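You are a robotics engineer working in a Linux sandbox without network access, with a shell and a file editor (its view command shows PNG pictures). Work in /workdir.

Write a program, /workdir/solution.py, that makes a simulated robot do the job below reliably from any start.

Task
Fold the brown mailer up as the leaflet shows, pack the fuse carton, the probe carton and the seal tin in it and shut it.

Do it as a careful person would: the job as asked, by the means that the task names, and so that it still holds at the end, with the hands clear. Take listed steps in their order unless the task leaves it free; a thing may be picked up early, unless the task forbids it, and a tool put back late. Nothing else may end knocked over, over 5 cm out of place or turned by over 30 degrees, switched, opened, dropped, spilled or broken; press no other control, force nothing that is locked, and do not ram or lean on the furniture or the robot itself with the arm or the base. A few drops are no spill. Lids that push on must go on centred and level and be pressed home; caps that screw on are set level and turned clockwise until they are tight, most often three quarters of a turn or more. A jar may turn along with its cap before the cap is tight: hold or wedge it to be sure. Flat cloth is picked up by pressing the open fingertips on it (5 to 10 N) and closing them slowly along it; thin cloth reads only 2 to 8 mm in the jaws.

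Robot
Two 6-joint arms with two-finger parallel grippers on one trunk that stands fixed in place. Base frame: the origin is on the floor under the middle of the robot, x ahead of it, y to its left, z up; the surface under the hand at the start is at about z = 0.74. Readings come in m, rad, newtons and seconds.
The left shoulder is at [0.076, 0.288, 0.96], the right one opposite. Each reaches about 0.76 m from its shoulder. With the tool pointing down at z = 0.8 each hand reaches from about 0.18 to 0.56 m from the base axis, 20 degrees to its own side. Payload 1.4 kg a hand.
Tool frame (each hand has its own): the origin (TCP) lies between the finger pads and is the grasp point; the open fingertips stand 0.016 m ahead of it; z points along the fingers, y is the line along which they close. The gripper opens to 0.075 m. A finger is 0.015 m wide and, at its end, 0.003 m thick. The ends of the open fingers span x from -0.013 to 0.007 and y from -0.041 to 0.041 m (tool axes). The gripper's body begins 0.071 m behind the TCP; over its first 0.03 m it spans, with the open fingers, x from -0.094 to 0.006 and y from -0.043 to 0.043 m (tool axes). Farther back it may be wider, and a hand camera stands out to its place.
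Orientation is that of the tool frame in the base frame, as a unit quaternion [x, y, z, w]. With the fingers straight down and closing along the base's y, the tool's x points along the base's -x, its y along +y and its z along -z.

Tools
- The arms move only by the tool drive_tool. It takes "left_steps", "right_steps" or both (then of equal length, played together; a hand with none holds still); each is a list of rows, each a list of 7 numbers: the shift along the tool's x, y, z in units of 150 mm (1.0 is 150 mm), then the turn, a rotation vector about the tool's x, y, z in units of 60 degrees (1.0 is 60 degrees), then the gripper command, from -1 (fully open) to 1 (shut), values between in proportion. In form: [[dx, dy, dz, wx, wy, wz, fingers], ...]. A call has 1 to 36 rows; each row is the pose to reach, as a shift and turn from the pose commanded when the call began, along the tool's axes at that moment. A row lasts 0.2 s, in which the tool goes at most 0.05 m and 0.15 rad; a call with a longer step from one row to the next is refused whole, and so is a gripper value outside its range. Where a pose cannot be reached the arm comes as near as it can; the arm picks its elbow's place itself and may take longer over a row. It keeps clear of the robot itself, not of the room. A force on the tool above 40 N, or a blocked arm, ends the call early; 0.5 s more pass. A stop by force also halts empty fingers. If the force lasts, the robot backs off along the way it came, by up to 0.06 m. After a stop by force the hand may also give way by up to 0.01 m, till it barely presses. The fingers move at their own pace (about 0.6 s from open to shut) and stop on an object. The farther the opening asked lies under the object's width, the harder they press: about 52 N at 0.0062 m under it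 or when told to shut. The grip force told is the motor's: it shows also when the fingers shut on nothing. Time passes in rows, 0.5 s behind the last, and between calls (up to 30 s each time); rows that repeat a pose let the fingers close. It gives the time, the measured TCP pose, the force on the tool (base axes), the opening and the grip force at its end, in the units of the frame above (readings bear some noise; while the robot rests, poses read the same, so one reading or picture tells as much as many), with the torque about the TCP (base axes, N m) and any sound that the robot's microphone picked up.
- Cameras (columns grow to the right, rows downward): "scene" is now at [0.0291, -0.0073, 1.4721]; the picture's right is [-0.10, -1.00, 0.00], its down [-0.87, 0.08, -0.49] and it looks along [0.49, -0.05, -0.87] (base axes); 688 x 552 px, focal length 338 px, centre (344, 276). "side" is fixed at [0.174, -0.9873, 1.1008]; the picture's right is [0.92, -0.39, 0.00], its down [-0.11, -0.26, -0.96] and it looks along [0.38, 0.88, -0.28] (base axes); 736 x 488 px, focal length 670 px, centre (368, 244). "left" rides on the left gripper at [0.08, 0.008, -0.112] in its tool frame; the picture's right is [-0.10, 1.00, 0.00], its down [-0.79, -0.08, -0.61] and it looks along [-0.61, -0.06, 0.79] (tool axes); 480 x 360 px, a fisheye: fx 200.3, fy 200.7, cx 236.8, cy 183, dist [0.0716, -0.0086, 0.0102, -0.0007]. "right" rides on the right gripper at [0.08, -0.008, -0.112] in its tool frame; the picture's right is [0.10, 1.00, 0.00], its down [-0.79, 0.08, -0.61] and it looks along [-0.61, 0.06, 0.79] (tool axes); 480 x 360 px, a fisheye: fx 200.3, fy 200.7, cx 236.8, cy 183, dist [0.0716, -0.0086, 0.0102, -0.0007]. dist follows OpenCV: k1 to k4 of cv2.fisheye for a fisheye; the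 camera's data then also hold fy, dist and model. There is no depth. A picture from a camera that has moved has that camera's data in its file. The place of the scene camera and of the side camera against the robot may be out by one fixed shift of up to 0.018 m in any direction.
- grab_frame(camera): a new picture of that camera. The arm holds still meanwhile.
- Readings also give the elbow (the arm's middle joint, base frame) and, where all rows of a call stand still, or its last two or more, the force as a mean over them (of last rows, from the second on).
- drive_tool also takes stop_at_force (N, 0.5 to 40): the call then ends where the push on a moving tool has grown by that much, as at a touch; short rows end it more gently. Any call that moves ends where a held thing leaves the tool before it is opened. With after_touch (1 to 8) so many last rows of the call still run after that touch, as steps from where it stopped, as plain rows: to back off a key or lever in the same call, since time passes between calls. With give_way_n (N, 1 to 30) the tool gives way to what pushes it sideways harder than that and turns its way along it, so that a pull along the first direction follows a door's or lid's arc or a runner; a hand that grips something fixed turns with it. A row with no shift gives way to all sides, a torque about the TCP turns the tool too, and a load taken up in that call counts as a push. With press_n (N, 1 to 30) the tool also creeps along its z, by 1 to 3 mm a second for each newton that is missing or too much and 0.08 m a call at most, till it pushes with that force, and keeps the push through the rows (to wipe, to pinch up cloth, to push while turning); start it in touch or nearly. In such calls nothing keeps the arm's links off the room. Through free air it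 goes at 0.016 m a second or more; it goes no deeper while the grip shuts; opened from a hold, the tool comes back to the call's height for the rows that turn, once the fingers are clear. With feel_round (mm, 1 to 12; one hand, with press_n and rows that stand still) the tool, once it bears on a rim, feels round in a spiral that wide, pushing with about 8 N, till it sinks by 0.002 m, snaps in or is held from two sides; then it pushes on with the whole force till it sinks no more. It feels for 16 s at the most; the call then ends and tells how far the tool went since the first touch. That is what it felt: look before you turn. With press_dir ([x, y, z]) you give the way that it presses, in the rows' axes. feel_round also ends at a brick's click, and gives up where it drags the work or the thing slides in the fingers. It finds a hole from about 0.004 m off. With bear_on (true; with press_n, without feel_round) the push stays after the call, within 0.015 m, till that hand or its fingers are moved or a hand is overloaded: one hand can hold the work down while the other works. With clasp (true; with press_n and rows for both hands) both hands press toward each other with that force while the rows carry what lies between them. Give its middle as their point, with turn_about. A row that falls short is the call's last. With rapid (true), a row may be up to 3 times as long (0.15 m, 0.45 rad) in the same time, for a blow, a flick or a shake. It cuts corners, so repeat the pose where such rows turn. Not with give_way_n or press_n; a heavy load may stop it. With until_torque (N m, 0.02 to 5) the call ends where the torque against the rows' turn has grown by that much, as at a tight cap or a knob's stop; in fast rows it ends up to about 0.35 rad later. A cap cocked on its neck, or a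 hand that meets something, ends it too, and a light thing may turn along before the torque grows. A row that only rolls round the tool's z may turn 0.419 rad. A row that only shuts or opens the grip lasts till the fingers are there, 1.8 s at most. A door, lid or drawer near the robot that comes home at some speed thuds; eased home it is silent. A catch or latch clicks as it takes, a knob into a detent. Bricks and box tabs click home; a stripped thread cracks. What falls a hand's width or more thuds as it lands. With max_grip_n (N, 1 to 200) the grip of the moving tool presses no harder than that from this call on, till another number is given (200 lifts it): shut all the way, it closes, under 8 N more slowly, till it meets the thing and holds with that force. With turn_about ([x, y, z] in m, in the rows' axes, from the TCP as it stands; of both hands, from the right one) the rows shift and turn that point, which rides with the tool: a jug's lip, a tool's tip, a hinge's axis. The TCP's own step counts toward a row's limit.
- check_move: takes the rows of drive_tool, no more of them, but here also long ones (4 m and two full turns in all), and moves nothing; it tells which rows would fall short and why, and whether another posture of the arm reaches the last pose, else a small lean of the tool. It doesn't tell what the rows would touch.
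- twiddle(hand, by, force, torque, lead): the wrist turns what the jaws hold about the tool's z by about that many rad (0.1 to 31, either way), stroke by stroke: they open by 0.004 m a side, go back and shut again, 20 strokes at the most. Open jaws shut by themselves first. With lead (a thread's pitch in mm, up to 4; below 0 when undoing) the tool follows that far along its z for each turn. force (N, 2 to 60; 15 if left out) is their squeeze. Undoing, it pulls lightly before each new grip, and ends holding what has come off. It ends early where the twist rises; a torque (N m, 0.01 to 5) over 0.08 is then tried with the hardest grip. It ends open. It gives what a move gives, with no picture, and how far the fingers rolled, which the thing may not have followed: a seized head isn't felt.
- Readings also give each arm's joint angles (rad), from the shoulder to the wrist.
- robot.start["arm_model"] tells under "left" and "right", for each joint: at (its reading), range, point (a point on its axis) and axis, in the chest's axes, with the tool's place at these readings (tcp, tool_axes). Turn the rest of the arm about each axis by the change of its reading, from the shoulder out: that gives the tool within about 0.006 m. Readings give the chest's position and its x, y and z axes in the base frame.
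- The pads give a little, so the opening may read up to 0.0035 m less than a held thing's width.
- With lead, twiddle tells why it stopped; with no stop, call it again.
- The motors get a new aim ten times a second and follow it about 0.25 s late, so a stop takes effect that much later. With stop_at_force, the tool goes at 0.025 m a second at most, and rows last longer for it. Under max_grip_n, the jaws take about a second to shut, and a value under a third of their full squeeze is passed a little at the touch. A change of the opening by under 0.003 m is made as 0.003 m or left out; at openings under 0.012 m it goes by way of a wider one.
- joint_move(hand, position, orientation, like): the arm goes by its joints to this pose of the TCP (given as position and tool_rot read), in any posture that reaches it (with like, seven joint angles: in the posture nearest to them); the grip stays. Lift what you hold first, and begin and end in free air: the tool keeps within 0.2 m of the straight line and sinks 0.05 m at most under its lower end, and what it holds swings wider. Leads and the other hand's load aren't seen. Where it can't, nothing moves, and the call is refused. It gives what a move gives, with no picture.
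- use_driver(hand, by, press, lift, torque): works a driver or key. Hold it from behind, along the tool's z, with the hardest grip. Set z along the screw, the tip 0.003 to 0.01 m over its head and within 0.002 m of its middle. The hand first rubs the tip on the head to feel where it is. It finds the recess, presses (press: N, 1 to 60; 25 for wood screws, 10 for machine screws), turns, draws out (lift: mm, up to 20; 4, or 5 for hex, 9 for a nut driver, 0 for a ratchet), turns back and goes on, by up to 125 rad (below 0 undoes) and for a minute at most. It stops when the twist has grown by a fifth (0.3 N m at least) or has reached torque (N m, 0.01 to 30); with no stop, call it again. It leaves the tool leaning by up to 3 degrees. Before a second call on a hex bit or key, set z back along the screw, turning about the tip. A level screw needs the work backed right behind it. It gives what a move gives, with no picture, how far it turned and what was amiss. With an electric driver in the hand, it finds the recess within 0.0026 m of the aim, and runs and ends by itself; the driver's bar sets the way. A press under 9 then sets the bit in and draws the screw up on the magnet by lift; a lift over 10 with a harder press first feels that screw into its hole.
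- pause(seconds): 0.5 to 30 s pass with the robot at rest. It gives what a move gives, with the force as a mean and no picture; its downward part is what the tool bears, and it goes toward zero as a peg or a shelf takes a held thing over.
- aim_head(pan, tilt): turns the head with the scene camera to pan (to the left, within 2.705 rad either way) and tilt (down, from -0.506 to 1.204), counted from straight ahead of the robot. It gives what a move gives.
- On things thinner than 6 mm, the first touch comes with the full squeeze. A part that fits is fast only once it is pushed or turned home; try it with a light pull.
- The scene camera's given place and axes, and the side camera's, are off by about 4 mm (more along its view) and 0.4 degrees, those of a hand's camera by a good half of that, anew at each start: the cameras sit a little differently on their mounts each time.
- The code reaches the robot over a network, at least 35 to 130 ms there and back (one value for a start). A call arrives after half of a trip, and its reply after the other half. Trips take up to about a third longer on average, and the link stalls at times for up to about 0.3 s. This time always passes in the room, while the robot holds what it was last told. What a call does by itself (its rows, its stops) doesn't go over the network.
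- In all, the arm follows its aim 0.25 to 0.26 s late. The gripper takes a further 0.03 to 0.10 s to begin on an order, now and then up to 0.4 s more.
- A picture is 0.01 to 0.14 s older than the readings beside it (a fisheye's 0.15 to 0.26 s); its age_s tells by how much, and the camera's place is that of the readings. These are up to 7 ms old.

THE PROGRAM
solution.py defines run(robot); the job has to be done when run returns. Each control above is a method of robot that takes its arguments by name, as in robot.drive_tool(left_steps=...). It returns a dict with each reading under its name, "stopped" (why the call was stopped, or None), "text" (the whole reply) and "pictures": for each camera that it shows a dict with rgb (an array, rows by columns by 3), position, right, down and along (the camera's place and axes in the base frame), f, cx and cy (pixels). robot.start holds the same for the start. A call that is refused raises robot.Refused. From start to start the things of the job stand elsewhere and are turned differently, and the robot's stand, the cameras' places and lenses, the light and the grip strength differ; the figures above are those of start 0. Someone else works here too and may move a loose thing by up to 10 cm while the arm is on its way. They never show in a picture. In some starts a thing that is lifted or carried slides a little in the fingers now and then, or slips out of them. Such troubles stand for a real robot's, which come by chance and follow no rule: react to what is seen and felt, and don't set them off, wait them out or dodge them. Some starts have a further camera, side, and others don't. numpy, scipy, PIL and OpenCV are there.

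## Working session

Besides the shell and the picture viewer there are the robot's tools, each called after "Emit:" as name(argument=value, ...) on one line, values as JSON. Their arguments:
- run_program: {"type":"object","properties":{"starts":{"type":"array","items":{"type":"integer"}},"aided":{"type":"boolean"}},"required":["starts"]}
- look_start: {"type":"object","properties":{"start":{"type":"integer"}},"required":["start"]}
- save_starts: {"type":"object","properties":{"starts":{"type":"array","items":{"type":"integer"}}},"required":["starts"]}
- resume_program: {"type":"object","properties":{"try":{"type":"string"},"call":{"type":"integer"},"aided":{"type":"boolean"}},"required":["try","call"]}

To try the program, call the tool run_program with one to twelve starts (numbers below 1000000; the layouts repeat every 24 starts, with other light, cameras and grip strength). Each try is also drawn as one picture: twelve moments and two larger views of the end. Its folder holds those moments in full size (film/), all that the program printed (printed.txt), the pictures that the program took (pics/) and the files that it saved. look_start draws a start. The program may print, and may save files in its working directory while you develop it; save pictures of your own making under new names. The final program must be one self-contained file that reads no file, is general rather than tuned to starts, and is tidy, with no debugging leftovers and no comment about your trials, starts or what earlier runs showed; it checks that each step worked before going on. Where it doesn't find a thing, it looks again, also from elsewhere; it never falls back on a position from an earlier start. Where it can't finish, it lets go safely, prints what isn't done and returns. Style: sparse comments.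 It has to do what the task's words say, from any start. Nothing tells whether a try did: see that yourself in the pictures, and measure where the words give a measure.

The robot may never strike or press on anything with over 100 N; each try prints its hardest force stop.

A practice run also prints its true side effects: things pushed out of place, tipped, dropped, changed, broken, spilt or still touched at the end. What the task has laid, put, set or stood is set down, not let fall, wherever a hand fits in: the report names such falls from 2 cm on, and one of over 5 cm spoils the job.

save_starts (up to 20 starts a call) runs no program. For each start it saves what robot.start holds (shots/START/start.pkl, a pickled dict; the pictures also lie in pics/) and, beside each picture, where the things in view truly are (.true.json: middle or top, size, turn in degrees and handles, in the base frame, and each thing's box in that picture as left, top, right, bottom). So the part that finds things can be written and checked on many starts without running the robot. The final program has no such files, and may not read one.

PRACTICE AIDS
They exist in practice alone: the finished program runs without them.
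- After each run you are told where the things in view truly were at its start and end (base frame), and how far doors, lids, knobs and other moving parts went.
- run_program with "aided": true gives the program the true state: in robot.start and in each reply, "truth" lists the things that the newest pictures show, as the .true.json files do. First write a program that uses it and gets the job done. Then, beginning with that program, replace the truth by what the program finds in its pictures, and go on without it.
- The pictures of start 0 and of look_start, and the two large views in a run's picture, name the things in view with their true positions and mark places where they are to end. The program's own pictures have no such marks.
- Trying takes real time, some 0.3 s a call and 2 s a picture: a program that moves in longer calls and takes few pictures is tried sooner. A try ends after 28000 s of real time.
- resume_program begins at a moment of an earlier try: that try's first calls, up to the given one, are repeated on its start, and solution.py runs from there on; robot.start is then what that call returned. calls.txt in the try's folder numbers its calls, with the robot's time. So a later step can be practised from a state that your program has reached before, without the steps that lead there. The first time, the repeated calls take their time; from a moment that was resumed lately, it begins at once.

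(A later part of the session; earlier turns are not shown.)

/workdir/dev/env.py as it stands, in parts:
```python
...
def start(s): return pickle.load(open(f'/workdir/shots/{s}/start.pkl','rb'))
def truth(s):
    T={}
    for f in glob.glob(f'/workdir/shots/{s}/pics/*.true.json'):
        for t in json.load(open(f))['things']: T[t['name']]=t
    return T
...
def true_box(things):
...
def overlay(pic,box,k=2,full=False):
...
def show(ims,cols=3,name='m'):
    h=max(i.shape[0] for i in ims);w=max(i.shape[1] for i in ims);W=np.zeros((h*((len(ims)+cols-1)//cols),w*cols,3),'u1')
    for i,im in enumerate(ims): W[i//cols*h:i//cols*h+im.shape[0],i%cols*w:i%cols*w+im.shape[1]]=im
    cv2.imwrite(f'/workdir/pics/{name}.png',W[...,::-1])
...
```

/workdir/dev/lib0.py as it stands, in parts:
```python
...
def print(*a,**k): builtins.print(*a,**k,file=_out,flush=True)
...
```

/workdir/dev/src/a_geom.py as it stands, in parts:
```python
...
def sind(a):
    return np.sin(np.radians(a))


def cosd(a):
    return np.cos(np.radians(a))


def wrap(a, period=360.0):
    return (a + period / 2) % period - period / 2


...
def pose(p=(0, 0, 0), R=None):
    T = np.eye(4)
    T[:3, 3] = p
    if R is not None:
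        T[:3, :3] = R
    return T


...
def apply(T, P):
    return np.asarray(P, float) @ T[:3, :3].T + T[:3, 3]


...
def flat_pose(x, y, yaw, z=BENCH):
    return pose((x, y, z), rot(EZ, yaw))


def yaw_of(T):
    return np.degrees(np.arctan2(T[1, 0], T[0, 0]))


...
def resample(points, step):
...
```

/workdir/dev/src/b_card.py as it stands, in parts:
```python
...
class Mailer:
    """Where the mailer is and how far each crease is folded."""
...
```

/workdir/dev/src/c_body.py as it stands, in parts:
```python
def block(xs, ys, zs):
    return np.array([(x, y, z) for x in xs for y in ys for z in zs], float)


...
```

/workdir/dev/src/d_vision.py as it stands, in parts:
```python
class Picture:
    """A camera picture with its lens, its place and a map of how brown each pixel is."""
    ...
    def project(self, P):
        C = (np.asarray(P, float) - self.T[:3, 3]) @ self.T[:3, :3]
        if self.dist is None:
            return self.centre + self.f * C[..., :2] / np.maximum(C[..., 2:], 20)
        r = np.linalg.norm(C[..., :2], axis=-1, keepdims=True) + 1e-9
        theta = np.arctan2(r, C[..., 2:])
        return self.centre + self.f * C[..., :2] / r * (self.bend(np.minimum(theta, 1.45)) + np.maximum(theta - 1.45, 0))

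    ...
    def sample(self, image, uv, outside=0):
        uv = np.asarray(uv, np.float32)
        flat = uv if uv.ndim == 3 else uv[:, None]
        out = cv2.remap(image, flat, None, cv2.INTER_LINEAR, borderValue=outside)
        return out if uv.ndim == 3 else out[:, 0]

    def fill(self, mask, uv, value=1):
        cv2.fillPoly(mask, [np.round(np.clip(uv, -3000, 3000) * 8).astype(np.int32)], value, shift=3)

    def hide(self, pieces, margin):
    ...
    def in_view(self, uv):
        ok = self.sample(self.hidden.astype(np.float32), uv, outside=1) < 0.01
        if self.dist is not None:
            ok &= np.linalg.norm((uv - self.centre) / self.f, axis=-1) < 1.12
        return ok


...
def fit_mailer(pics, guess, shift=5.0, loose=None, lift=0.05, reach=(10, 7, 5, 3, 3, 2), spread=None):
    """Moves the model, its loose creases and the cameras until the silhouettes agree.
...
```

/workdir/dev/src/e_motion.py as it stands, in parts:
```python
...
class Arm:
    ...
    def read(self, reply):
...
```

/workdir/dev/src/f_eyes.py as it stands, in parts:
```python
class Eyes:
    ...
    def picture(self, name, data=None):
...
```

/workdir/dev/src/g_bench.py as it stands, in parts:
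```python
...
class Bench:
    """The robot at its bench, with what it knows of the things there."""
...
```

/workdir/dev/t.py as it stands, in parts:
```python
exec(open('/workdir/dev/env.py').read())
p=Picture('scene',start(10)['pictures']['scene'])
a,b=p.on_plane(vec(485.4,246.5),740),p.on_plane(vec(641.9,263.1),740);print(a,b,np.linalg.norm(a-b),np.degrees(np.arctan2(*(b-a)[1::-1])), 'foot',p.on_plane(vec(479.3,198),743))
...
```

```bash
cd /workdir/dev; cat > src/e_find.py <<'EOF'


class Plan:
    """The bench seen from above, as a grid of cells on which pictures and outlines can be compared."""

    def __init__(self, step, height=0.0, xs=(60, 1040), ys=(-800, 800)):
        self.step, self.corner = step, vec(xs[0], ys[0])
        x, y = np.meshgrid(np.arange(*xs, step), np.arange(*ys, step))
        self.points = np.stack([x, y, np.full(x.shape, BENCH + height)], -1)

    def of(self, pic, image):
        uv = pic.project(self.points)
        return pic.sample(image.astype(np.float32), uv) * pic.in_view(uv)

    def stencil(self, outlines, yaw, radius):
        half = int(radius / self.step)
        mask = np.zeros((2 * half + 1,) * 2, np.uint8)
        for outline in outlines:
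            cells = np.array(outline, float)[:, :2] @ rot(EZ, yaw)[:2, :2].T / self.step + half
            cv2.fillPoly(mask, [np.round(cells * 8).astype(np.int32)], 1, shift=3)
        return mask.astype(np.float32)

    def search(self, layers, yaws, radius, allowed=1.0):
        """The pose at which outlines cover most of their maps; each layer's mean counts toward the score."""
        best = (-np.inf, None)
        for yaw in yaws:
            score = 0.0
            for image, inside, outside in layers:
                stencil = self.stencil(inside, yaw, radius) * (1 - self.stencil(outside, yaw, radius))
                score = score + cv2.filter2D(image, -1, stencil / stencil.sum(), borderType=cv2.BORDER_CONSTANT)
            cell = np.unravel_index(np.argmax(score * allowed), score.shape)
            best = max(best, (score[cell], flat_pose(*self.points[cell][:2], yaw)), key=lambda pair: pair[0])
        return best


def rectangle(xs, ys):
    return [(xs[0], ys[0]), (xs[1], ys[0]), (xs[1], ys[1]), (xs[0], ys[1])]


def tones(pic):
    """Which pixels are clearly lighter than the bench, and which of these are white."""
    grey, plan = pic.colour.mean(2), Plan(8.0, 0, (320, 620), (-400, 500))
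    bare = plan.of(pic, ~pic.card) > 0.99
    level = np.percentile(plan.of(pic, grey)[bare], 60) if bare.any() else np.median(grey)
    light = grey > 1.3 * level + 12
    return light, light & (np.abs(pic.warmth) < 0.19)


def find_blank(pics):
    plan = Plan(5.0)
    seen = sum(plan.of(pic, 2.0 * pic.card - 1) for pic in pics).clip(-1, 1)
    panels = [outline for _, _, _, outline in PANELS.values()]
    around = [np.array(outline) + shift for outline in panels for shift in product((-25, 25), repeat=2)]
    score, T = plan.search([(seen, panels, []), (-0.5 * seen, around, panels)], range(0, 360, 5), 360)
    return Mailer(T) if score > 0.5 else None


def find_near_edge(pic):
    """How near to the robot the bench is seen to reach."""
    plan = Plan(2.0, 0, (150, 380), (-350, 450))
    floor, bench = (plan.of(pic, mask & ~pic.card) for mask in (tones(pic)[1], ~tones(pic)[0]))
    beyond = np.flatnonzero((floor.sum(0) > 0.3 * bench.sum(0)) & (floor.sum(0) > 70))
    return plan.points[0, beyond[-1], 0] + 6 if len(beyond) else 185.0


BOARD, BOARD_LEAN = (428.0, 305.0), 31.0


def find_stand(pic):
    """The pose of the leaflet's stand: origin at the left end of its lower edge, x along that edge."""
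    plan, (light, white) = Plan(4.0), tones(pic)
    bright, dark, brown = plan.of(pic, 2.0 * white - 1), plan.of(pic, 1 - 2.0 * light), plan.of(pic, pic.card)
    layers = [(bright, [rectangle((0, BOARD[0]), (0, 14))], []), (dark, [rectangle((0, BOARD[0]), (-16, -2))], []),
              (0.4 * bright, [rectangle((0, 16), (0, 60))], []), (0.4 * dark, [rectangle((-24, -4), (0, 60))], []),
              (2 * brown, [rectangle((30, BOARD[0] - 30), (30, 110))], [])]
    score, T = plan.search(layers, np.arange(-135, -45, 2.0), 450, plan.points[..., 0] > 450)
    return T if score > 1.2 else None


def stand_balls(T):
    up = vec(0, sind(BOARD_LEAN), cosd(BOARD_LEAN))
    board = [a * EX + b * up + (0, 10, 0) for a in np.linspace(5, BOARD[0] - 5, 18) for b in np.linspace(0, BOARD[1] - 5, 13)]
    return balls(apply(T, board + [(5, y, 0) for y in range(30, 190, 25)]), 17.0)


class Item:
    """One of the things to pack; its frame lies under its middle, with x along its length."""

    def __init__(self, name, size, colour):
        self.name, self.size, self.colour = name, vec(*size), colour
        self.round, self.T = size[0] == size[1], None

    def outline(self, margin=0.0):
        a, b = self.size[:2] / 2 + margin
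        return np.array([(a * cosd(t), a * sind(t)) for t in range(0, 360, 15)] if self.round else rectangle((-a, a), (-b, b)))

    def corners(self, T=None):
        return apply(self.T if T is None else T, [(x, y, z) for x, y in self.outline() for z in (0, self.size[2])])

    def balls(self, T=None):
        radius = self.size[2] / 2
        ring = np.vstack([resample(self.outline(-radius + 1), 8), [(0, 0)]])
        return balls(apply(self.T if T is None else T, np.column_stack([ring, np.full(len(ring), radius)])), radius)

    def mask(self, pic):
        if self.colour == "white":
            return tones(pic)[1]
        _, g, b = pic.colour.transpose(2, 0, 1)
        own = pic.warmth < -0.42 if self.colour == "blue" else (g + 8 > 1.7 * (b + 8)) & (pic.warmth > 0.7)
        filled = np.zeros(pic.size, np.uint8)
        joined = cv2.morphologyEx(own.astype(np.uint8), cv2.MORPH_CLOSE, np.ones((5, 5), np.uint8))
        for contour in cv2.findContours(joined, cv2.RETR_EXTERNAL, cv2.CHAIN_APPROX_SIMPLE)[0]:
            cv2.fillConvexPoly(filled, cv2.convexHull(contour), 1)
        return filled > 0


def make_items():
    return [Item("probe carton", (85, 36, 20), "white"), Item("fuse carton", (72, 44, 16), "yellow"),
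            Item("seal tin", (53, 53, 16), "blue")]


def find_item(pics, item, xs, ys, level=BENCH):
    """The pose of an item that lies flat somewhere in a part of the bench, or None."""
    plan, masks = Plan(3.0, level - BENCH + item.size[2] - 3, xs, ys), [item.mask(pic) for pic in pics]
    views = np.maximum(sum(plan.of(pic, np.ones(pic.size)) for pic in pics), 1)
    seen = sum(plan.of(pic, mask * 1.3 - 0.3) for pic, mask in zip(pics, masks)) / views
    layers = [(seen, [item.outline()], []), (-1.6 * np.maximum(seen, 0), [item.outline(22)], [item.outline(9)])]
    score, T = plan.search(layers, [0] if item.round else range(0, 180, 10), 85)
    if score < 0.33:
        return None
    T[2, 3] = level
    ways = np.array([(cosd(t), sind(t)) for t in range(0, 360, 10)])

    def extent(pic, T):
        uv = pic.project(item.corners(T))
        return uv[(uv @ ways.T).argmax(0)]

    for reach in (10.0, 6.0, 4.0):
        rows, misses = [np.diag([0.05, 0.05, 0.05])], [np.zeros(3)]
        for pic, mask in zip(pics, masks):
            near = np.zeros(pic.size, np.uint8)
            grown = apply(T, [(x, y, z) for x, y in item.outline(reach) for z in (0, item.size[2])])
            pic.fill(near, cv2.convexHull(pic.project(grown).astype(np.float32))[:, 0])
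            pixels = np.argwhere(mask & (near > 0) & (pic.hidden == 0))[:, ::-1]
            if len(pixels) < 30:
                continue
            ends = extent(pic, T)
            ok = pic.in_view(ends) & pic.in_view(ends + 3 * ways)
            reached = np.sum(ends * ways, axis=1)
            nudges = [flat_pose(T[0, 3] + dx, T[1, 3] + dy, yaw_of(T) + turn, level) for dx, dy, turn in np.eye(3)]
            J = np.column_stack([np.sum(extent(pic, N) * ways, axis=1) - reached for N in nudges])
            miss = (pixels @ ways.T).max(0) + 0.3 - reached
            weight = ok / (1 + (miss / (0.3 * reach * np.linalg.norm(J[:, :2], axis=1).mean() + 1)) ** 2)
            rows.append(J * weight[:, None])
            misses.append(miss * weight)
        dx, dy, turn = np.linalg.lstsq(np.vstack(rows), np.concatenate(misses), None)[0]
        T = flat_pose(T[0, 3] + dx, T[1, 3] + dy, yaw_of(T) + turn * (not item.round), level)
    return T
EOF
cat > t_find.py <<'EOF'
exec(open('/workdir/dev/env.py').read())
class R:
    pass
ims=[]
for s in range(int(sys.argv[1]),int(sys.argv[2])):
    r=R();r.start=start(s);job=Bench(r);T=truth(s);t0=time.time()
    pics=[job.eyes.picture(c,r.start['pictures'][c]) for c in('scene','left','right')];pic=pics[0]
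    b=find_blank(pics[:1]);tb=true_box(T)
    row=f'{s:2d} '
    if b is not None:
        b=fit_mailer([pic],b,20,reach=(14,10,7,5,3,3));row+=f'blank {(b.T-tb.T)[:2,3]} {wrap(yaw_of(b.T)-yaw_of(tb.T)):.1f} m={b.match:.2f}'
    off=(b.T-tb.T)[:2,3]
    e=find_near_edge(pic);S=find_stand(pic);row+=f' edge {e:.0f} stand '+('None' if S is None else f'{S[:2,3]} {yaw_of(S):.0f}')
    im=overlay(pic,b,1)
    for it in make_items():
        P=find_item([pic],it,(e,e+600),(-650,700));t=T[it.name]
        if P is None: row+=' | none';continue
        row+=f" | {P[:2,3]-np.array(t['centre'][:2])*1000-off} {0 if it.round else wrap(yaw_of(P)-t['yaw'],180):.0f}"
        cv2.polylines(im,[cv2.convexHull(pic.project(it.corners(P)).astype('i4'))],True,(255,0,0),1)
    if S is not None:
        up=vec(0,sind(BOARD_LEAN),cosd(BOARD_LEAN))*BOARD[1];cv2.polylines(im,[pic.project(apply(S,[(0,0,0),BOARD[0]*EX,BOARD[0]*EX+up,up])).astype('i4')],True,(255,0,0),2)
    cv2.polylines(im,[pic.project([(e,-500,740),(e,600,740)]).astype('i4')],False,(0,255,0),1)
    cv2.putText(im,str(s),(5,90),0,1,(255,255,0),2);ims.append(cv2.resize(im[60:430],None,fx=.68,fy=.68,interpolation=cv2.INTER_AREA));print(row,f'{time.time()-t0:.1f}s')
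show(ims,4,'m')
EOF
python3 t_find.py 0 24
```

```text
 0 blank [-7.4 -6.4] -0.2 m=1.00 edge 192 stand [784. 784.] -65 | [-293.4  443.2] -9 | [1.4 0.1] 0 | [-1.7 -6.5] 0 2.2s
 1 blank [ 8.3 -4.2] -0.2 m=0.96 edge 208 stand [716. 772.] -57 | [5.7 1. ] 4 | [ 1.6 -1.1] 1 | none 2.1s
 2 blank [-14.2   5.6] 0.1 m=1.00 edge 186 stand [452. 400.] -135 | none | [0.1 2.9] 1 | [ 2.2 -6.1] 0 2.1s
 3 blank [-0.6  6.7] 0.7 m=0.93 edge 252 stand [628. 364.] -135 | [-1.7 -1.2] -0 | [-0.1 -0.4] -0 | none 2.0s
 4 blank [ 7.6 16.8] -0.2 m=1.00 edge 185 stand [920. 504.] -89 | [1.9 2.9] 2 | [2.2 1.8] -1 | [-5.1 -4. ] 0 2.0s
 5 blank [-2.8  1.1] -0.0 m=1.00 edge 196 stand [ 600. -208.] -101 | [  79.6 -712.9] 18 | [ 0.6 -1.3] 3 | [-2.6 -3.6] 0 2.1s
 6 blank [-3.2 -8.2] -0.2 m=1.00 edge 196 stand [908. 184.] -89 | [0.8 1.3] -6 | [-2.7 -1.7] 2 | [-3.1 -3.3] 0 2.1s
 7 blank [14.1  7. ] -0.3 m=0.84 edge 185 stand None | [  3.1 -16.1] -4 | [  415.1 -1085.8] -7 | [-3.   2.2] 0 2.0s
 8 blank [-3.2 -8.1] -0.0 m=0.99 edge 185 stand None | [ 108.3 -576.2] -83 | [1.5 2.2] -2 | [0.2 1.5] 0 2.3s
 9 blank [ 3.3 10.7] 0.1 m=1.00 edge 202 stand [452. 524.] -127 | [1.9 2.3] -0 | [ -212.1 -1136.4] 48 | [-1. -4.] 0 2.4s
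10 blank [6.  5.2] 0.2 m=1.00 edge 206 stand [ 656. -208.] -81 | [  80.5 -625.3] -89 | [-13.1   1.8] 22 | [ 2.4 -0.7] 0 2.4s
11 blank [7.9 6. ] 0.1 m=1.00 edge 208 stand [900. 196.] -81 | [ 203.1 -670. ] -13 | none | [ 0.2 -3. ] 0 2.4s
12 blank [ -5.4 -14.8] -0.0 m=1.00 edge 242 stand [820. 788.] -71 | [0.5 1.2] 0 | [-0.5  0.5] -1 | [-1.2  1.5] 0 2.3s
13 blank [10.1  4.5] -0.3 m=1.00 edge 185 stand [872. 476.] -89 | [  407.2 -1010.5] 84 | [-1.1 -1.6] -2 | [-5.2  0.4] 0 2.4s
14 blank [13.4 13.7] 0.0 m=1.00 edge 260 stand [972. 684.] -89 | [1.7 1.2] 1 | [-6.7 -5.3] -5 | [-2.2  1.8] 0 2.5s
15 blank [14.8 11.2] 0.2 m=0.94 edge 185 stand [464. 408.] -131 | [0.2 5.7] -7 | [-1.9  1.5] 0 | [-2.  -1.2] 0 2.4s
16 blank [15.8  8.4] 0.3 m=0.98 edge 185 stand [ 920. -204.] -115 | [-1.   3.1] 0 | none | [-0.4 -8.8] 0 2.6s
17 blank [-3.1  2.4] 0.1 m=1.00 edge 242 stand [980. 424.] -87 | [ 298.  -967.4] 24 | [-3.   3.7] 3 | [ 2.8 -3.3] 0 2.6s
18 blank [ 8.4 10.2] -0.0 m=0.95 edge 185 stand [ 872. -172.] -95 | [ 436.8 -884.9] 53 | [-1.9 -0.7] -6 | [-1.4 -3.8] 0 2.5s
19 blank [10.9 17.2] 0.0 m=0.93 edge 185 stand [876. 248.] -89 | [3.6 5.9] -0 | none | [ 0.1 -0.6] 0 2.5s
20 blank [3.4 7.7] -0.5 m=1.00 edge 298 stand [872. 796.] -87 | [ 4.9 -1.9] -1 | [0.8 0.3] -1 | none 2.6s
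21 blank [-1.5 14. ] 0.0 m=0.98 edge 246 stand [812. 784.] -63 | [0.3 2. ] -1 | [-1.4  1.8] 5 | [1.  0.5] 0 2.5s
22 blank [-4.  10.1] -0.0 m=0.99 edge 242 stand [952. 520.] -89 | [0.4 2.5] -2 | none | [ 0.1 -0.7] 0 2.5s
23 blank [-4.8 19.2] 0.0 m=0.98 edge 185 stand [452. 516.] -125 | [4.6 5. ] 4 | [-1.2 -4.2] 2 | [0.  2.3] 0 2.6s
```

View /workdir/pics/m.png

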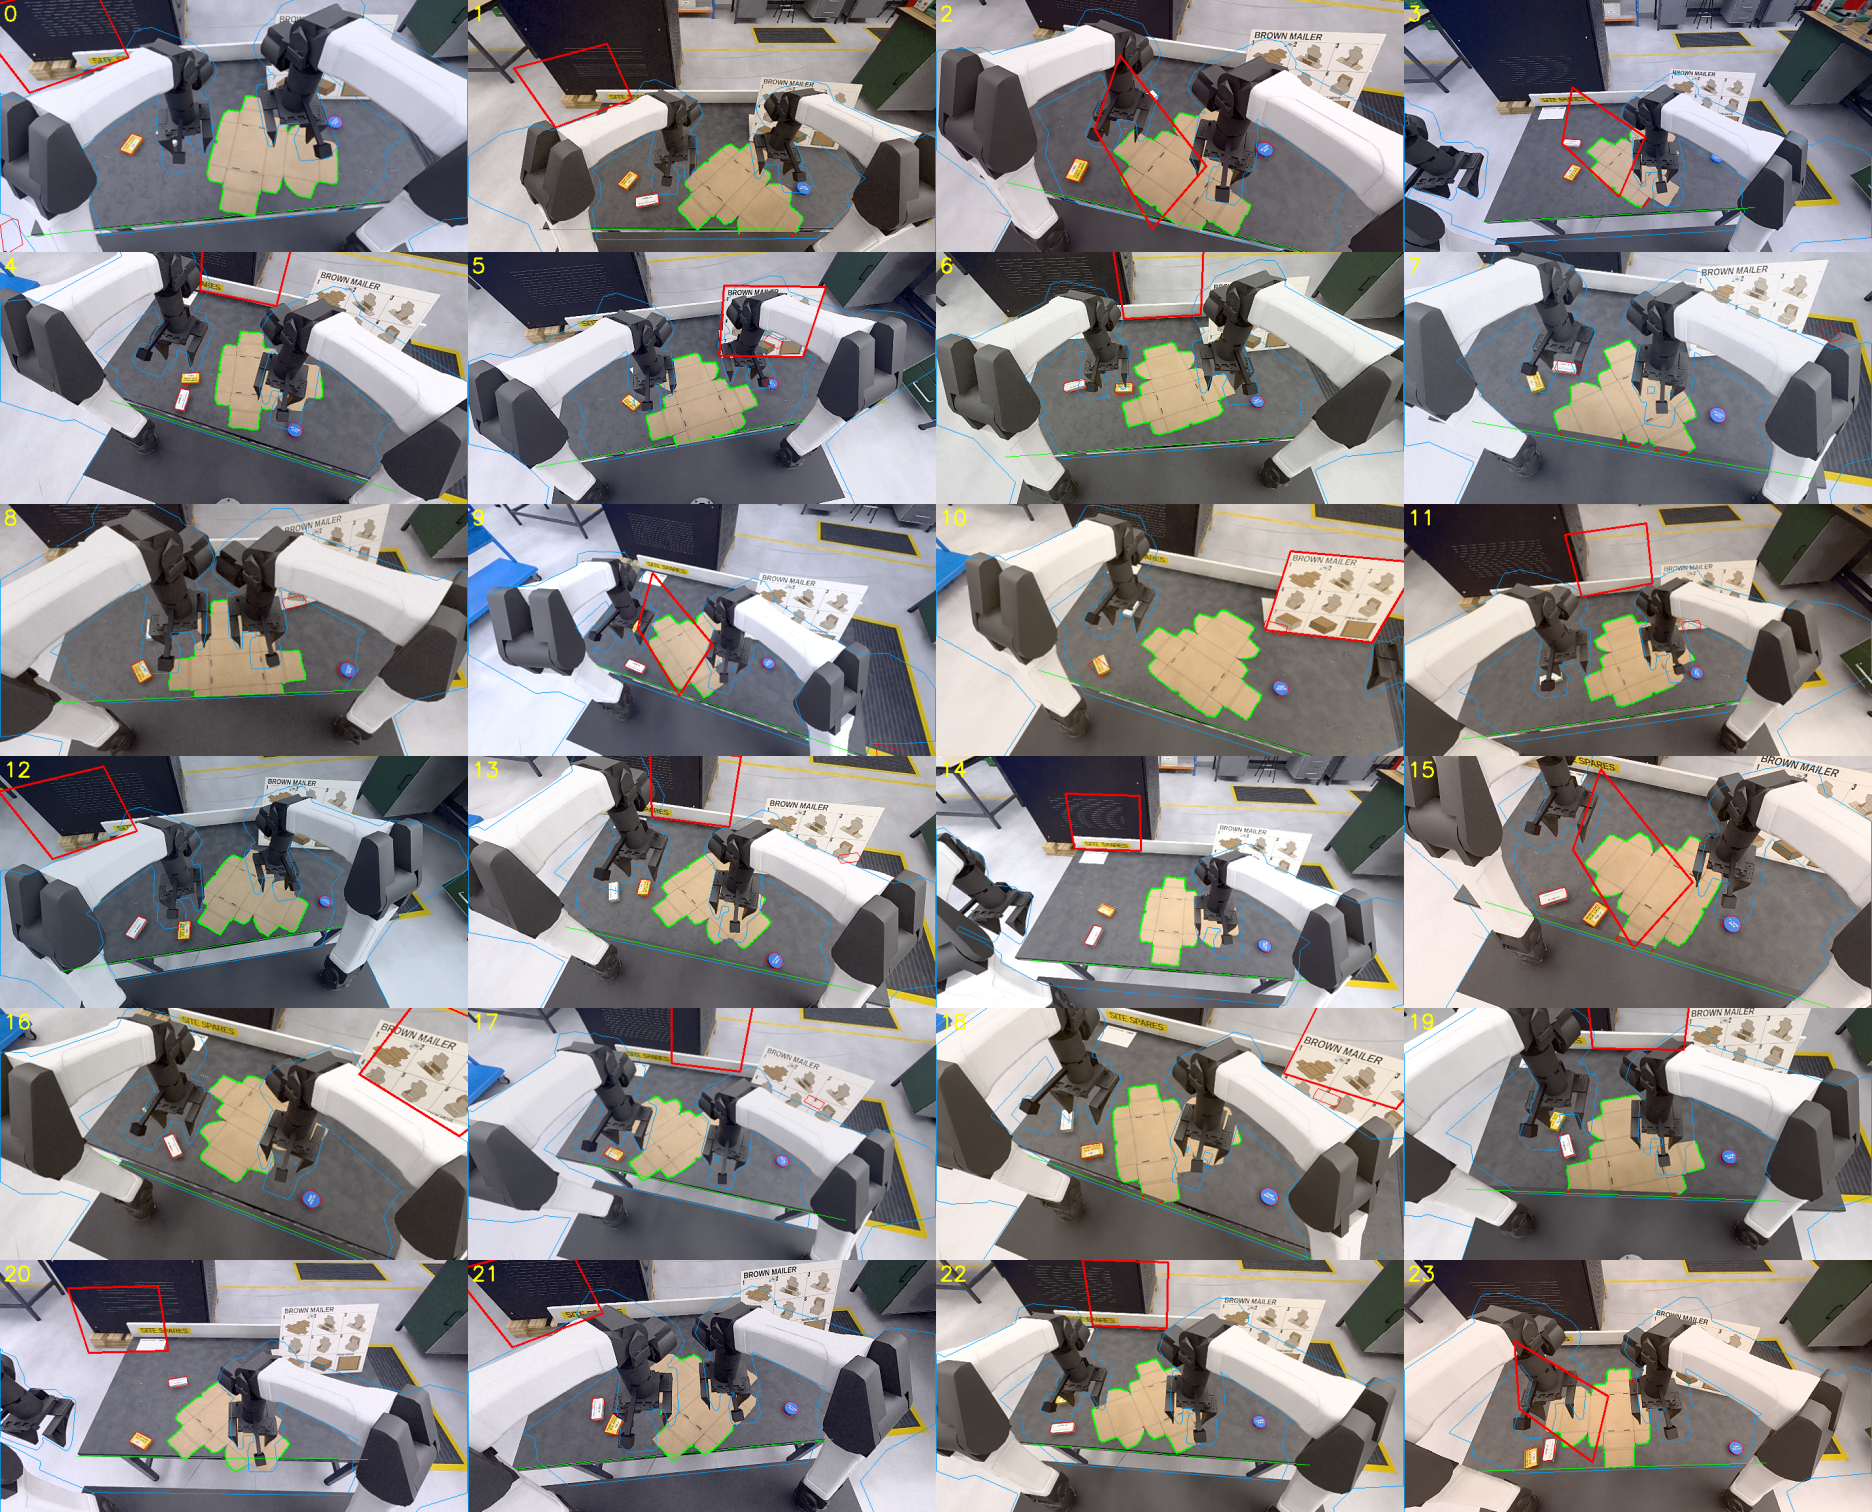

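```bash
cd /workdir/dev; cat > t.py <<'EOF'
exec(open('/workdir/dev/env.py').read())
p=Picture('scene',start(10)['pictures']['scene']);S=flat_pose(652.8,-210.6,-80.2)@pose(R=rot(EX,90-31))
G=np.stack(np.meshgrid(np.arange(-20,450,1.),np.arange(325,-20,-1.),[0.]),-1)[:,:,0]
im=p.sample(p.rgb,p.project(apply(S,G)));c=p.sample(p.card.astype('f4'),p.project(apply(S,G)))>.5
n,lab,st,cen=cv2.connectedComponentsWithStats(c.astype('u1'))
for s_,k in zip(st,cen):
    if s_[4]>400: print(k[0]-20,325-k[1],s_[2:])
EOF
python3 t.py
python3 - <<'EOF'
import re
s=open('/workdir/dev/src/e_find.py').read()
a=s.index('def find_stand'); b=s.index('class Item')
s=s[:a]+'''def on_board(points):
    return np.array([(a, b * sind(BOARD_LEAN), b * cosd(BOARD_LEAN)) for a, b in points])


def find_stand(pic):
    """The pose of the leaflet's stand: origin at the left end of its lower edge, x along that edge."""
    light, white = tones(pic)
    drawings = on_board((a + da, b + db) for a in (75, 215, 355) for b in (45, 130, 215)
                        for da, db in ((0, 0), (-18, 0), (18, 0), (0, -12), (0, 12)))
    gutters = on_board(product((10, 145, 285, 420), range(10, 260, 20)))
    margins = on_board(product(range(20, 420, 25), (6, 295)))
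    before = block(range(20, 420, 25), [-10], [0])
    layers = [(cv2.GaussianBlur((2 * mask.astype(np.float32) - 1) * (pic.hidden == 0), (0, 0), 1.5), points)
              for mask, points in ((pic.card, drawings), (white, gutters), (white, margins), (~light, before))]
    best = (-np.inf, vec(720, -150, -95))
    for step, count in ((vec(10, 10, 3), vec(22, 30, 11)), (vec(2.5, 2.5, 1), vec(6, 6, 4))):
        xs, ys, yaws = (middle + s * np.arange(-n, n + 1) for middle, s, n in zip(best[1], step, count))
        places = block(xs, ys, [BENCH])
        for yaw in yaws:
            score = sum(pic.sample(image, pic.project(places[:, None] + points @ rot(EZ, yaw).T)).mean(1) for image, points in layers)
            best = max(best, (score.max(), vec(*places[score.argmax(), :2], yaw)), key=lambda pair: pair[0])
    print('%.2f' % best[0], end=' ')
    return flat_pose(*best[1]) if best[0] > 0.8 else None


def stand_balls(T):
    board = on_board(product(np.linspace(5, BOARD[0] - 5, 18), np.linspace(0, BOARD[1] - 5, 13))) + (0, 10, 0)
    return balls(apply(T, np.vstack([board, block([5], range(30, 190, 25), [0])])), 17.0)


def stand_piece(T):
    return apply(T, np.vstack([on_board(rectangle((0, BOARD[0]), (0, BOARD[1]))), block((0, BOARD[0]), [190], [0])]))


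'''+s[b:]
open('/workdir/dev/src/e_find.py','w').write(s)
t=open('/workdir/dev/t_find.py').read()
t=t.replace("    im=overlay(pic,b,1)\n","    if S is not None: pic.hide([stand_piece(S)],3)\n    im=overlay(pic,b,1)\n").replace("(e,e+600),(-650,700)","(e,e+560),(-600,680)")
open('/workdir/dev/t_find.py','w').write(t)
EOF
python3 t_find.py 0 24 | cut -c1-10,42-
```

```text
213.0352344841349 163.0926122530433 [   470    345 125275]
353.38406058420486 226.13956004327443 [  89   72 2773]
216.27792915531336 225.43494550408718 [  87   71 2936]
81.13819444444445 219.12453703703704 [ 113   61 4320]
351.57473035439136 139.42187981510014 [  64   71 3245]
72.73810316139767 136.94708818635607 [  62   72 3005]
210.82738738738738 137.36792792792792 [  64   71 2775]
74.13934256770726 51.41451312797187 [ 103   71 4837]
211.32563555210558 50.90976130409473 [ 105   73 5153]
347.52264076650476 47.04068775429846 [ 113   71 7619]
0.90  0 ble 192 stand [935.  20.] -96 | [-295.3  443.3] -2 | [1.3 0. ] 1 | [-1.5 -6.4] 0 1.4s
1.11  1 ble 208 stand [ 645. -240.] -102 | [5.8 1.2] 4 | [ 1.6 -1.1] 2 | none 1.3s
1.13  2 blge 186 stand [ 665. -130.] -80 | none | [0.1 2.9] 1 | [ 2.1 -6. ] 0 1.4s
1.11  3 bl 252 stand [ 737.5 -200. ] -94 | [-1.6 -1.3] -0 | [-0.1 -0.4] -0 | none 1.3s
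1.17  4 ble 185 stand [ 682.5 -137.5] -124 | [1.7 2.6] 1 | [2.2 1.8] -1 | [-5.4 -3.6] 0 1.2s
1.10  5 ble 196 stand [900.  50.] -85 | [  80.3 -713.1] 17 | [ 0.6 -1.3] 3 | [-2.5 -3.7] 0 1.3s
1.08  6 ble 196 stand [912.5 102.5] -94 | [0.8 1.3] -6 | [-2.1 -1.4] 2 | [-3.1 -3.3] 0 1.3s
1.42  7 ble 185 stand [ 570. -110.] -72 | [  3.1 -17.1] -4 | none | [-3.   1.8] 0 1.3s
1.29  8 ble 185 stand [ 532.5 -230. ] -73 | none | [1.5 2.2] -2 | [0.3 1.4] 0 1.3s
1.40  9 bl 202 stand [765.  -42.5] -94 | [1.7 2.4] -1 | [ -213.8 -1121.2] 45 | [-0.4 -1.9] 0 1.3s
3.64 10 bl06 stand [ 650.  -207.5] -80 | [-100.9  277.1] 2 | [-13.    1.6] 21 | [ 0.7 -2.8] 0 1.3s
1.08 11 bl08 stand [ 585. -210.] -88 | none | none | [ 0.4 -3.1] 0 1.3s
1.08 12 bldge 242 stand [942.5  70. ] -89 | [0.5 1.2] 0 | [-0.5  0.5] -1 | [-1.2  1.5] 0 1.2s
1.35 13 ble 185 stand [ 792.5 -137.5] -94 | [ 7.5 14.8] 6 | [-1.1 -1.5] -2 | [-5.5 -1. ] 0 1.3s
1.26 14 bl 260 stand [ 745.  -152.5] -94 | [1.7 1.2] 1 | [-7.1 -5.8] -5 | [-1.8  2.7] 0 1.3s
1.04 15 bl 185 stand [680.  -82.5] -100 | [-0.   5.1] -7 | [-1.9  1.5] 1 | [-2.  -1.3] 0 1.3s
1.32 16 bl 185 stand [745. -10.] -94 | [-1.1  3. ] 0 | none | [-2.7 -5.8] 0 1.3s
1.39 17 bl 242 stand [715.  -47.5] -107 | none | [-3.   3.8] 3 | [ 2.8 -3.6] 0 1.5s
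1.22 18 ble 185 stand [ 702.5 -177.5] -88 | [ 5.6 17. ] 8 | [-2.1 -1. ] -6 | [-0.8 -1.8] 0 1.6s
1.35 19 bl 185 stand [ 805. -205.] -92 | [3.6 5.9] -0 | none | [-0.5 -1.6] 0 1.5s
2.19 20 bl298 stand [ 742.5 -202.5] -89 | [ 5.  -1.8] -1 | [0.7 0.2] -1 | none 1.5s
1.31 21 bl 246 stand [ 730.  -262.5] -84 | [0.4 2. ] -1 | [-1.5  1.7] 5 | [ 0.7 -0.3] 0 1.5s
1.16 22 ble 242 stand [ 715.  -167.5] -87 | [0.5 2.6] -2 | none | [0.8 0.2] 0 1.5s
1.02 23 bl 185 stand [ 585. -165.] -110 | [4.3 4.6] 4 | [-1.3 -5.1] 1 | [-0.1  2.1] 0 1.5s
```

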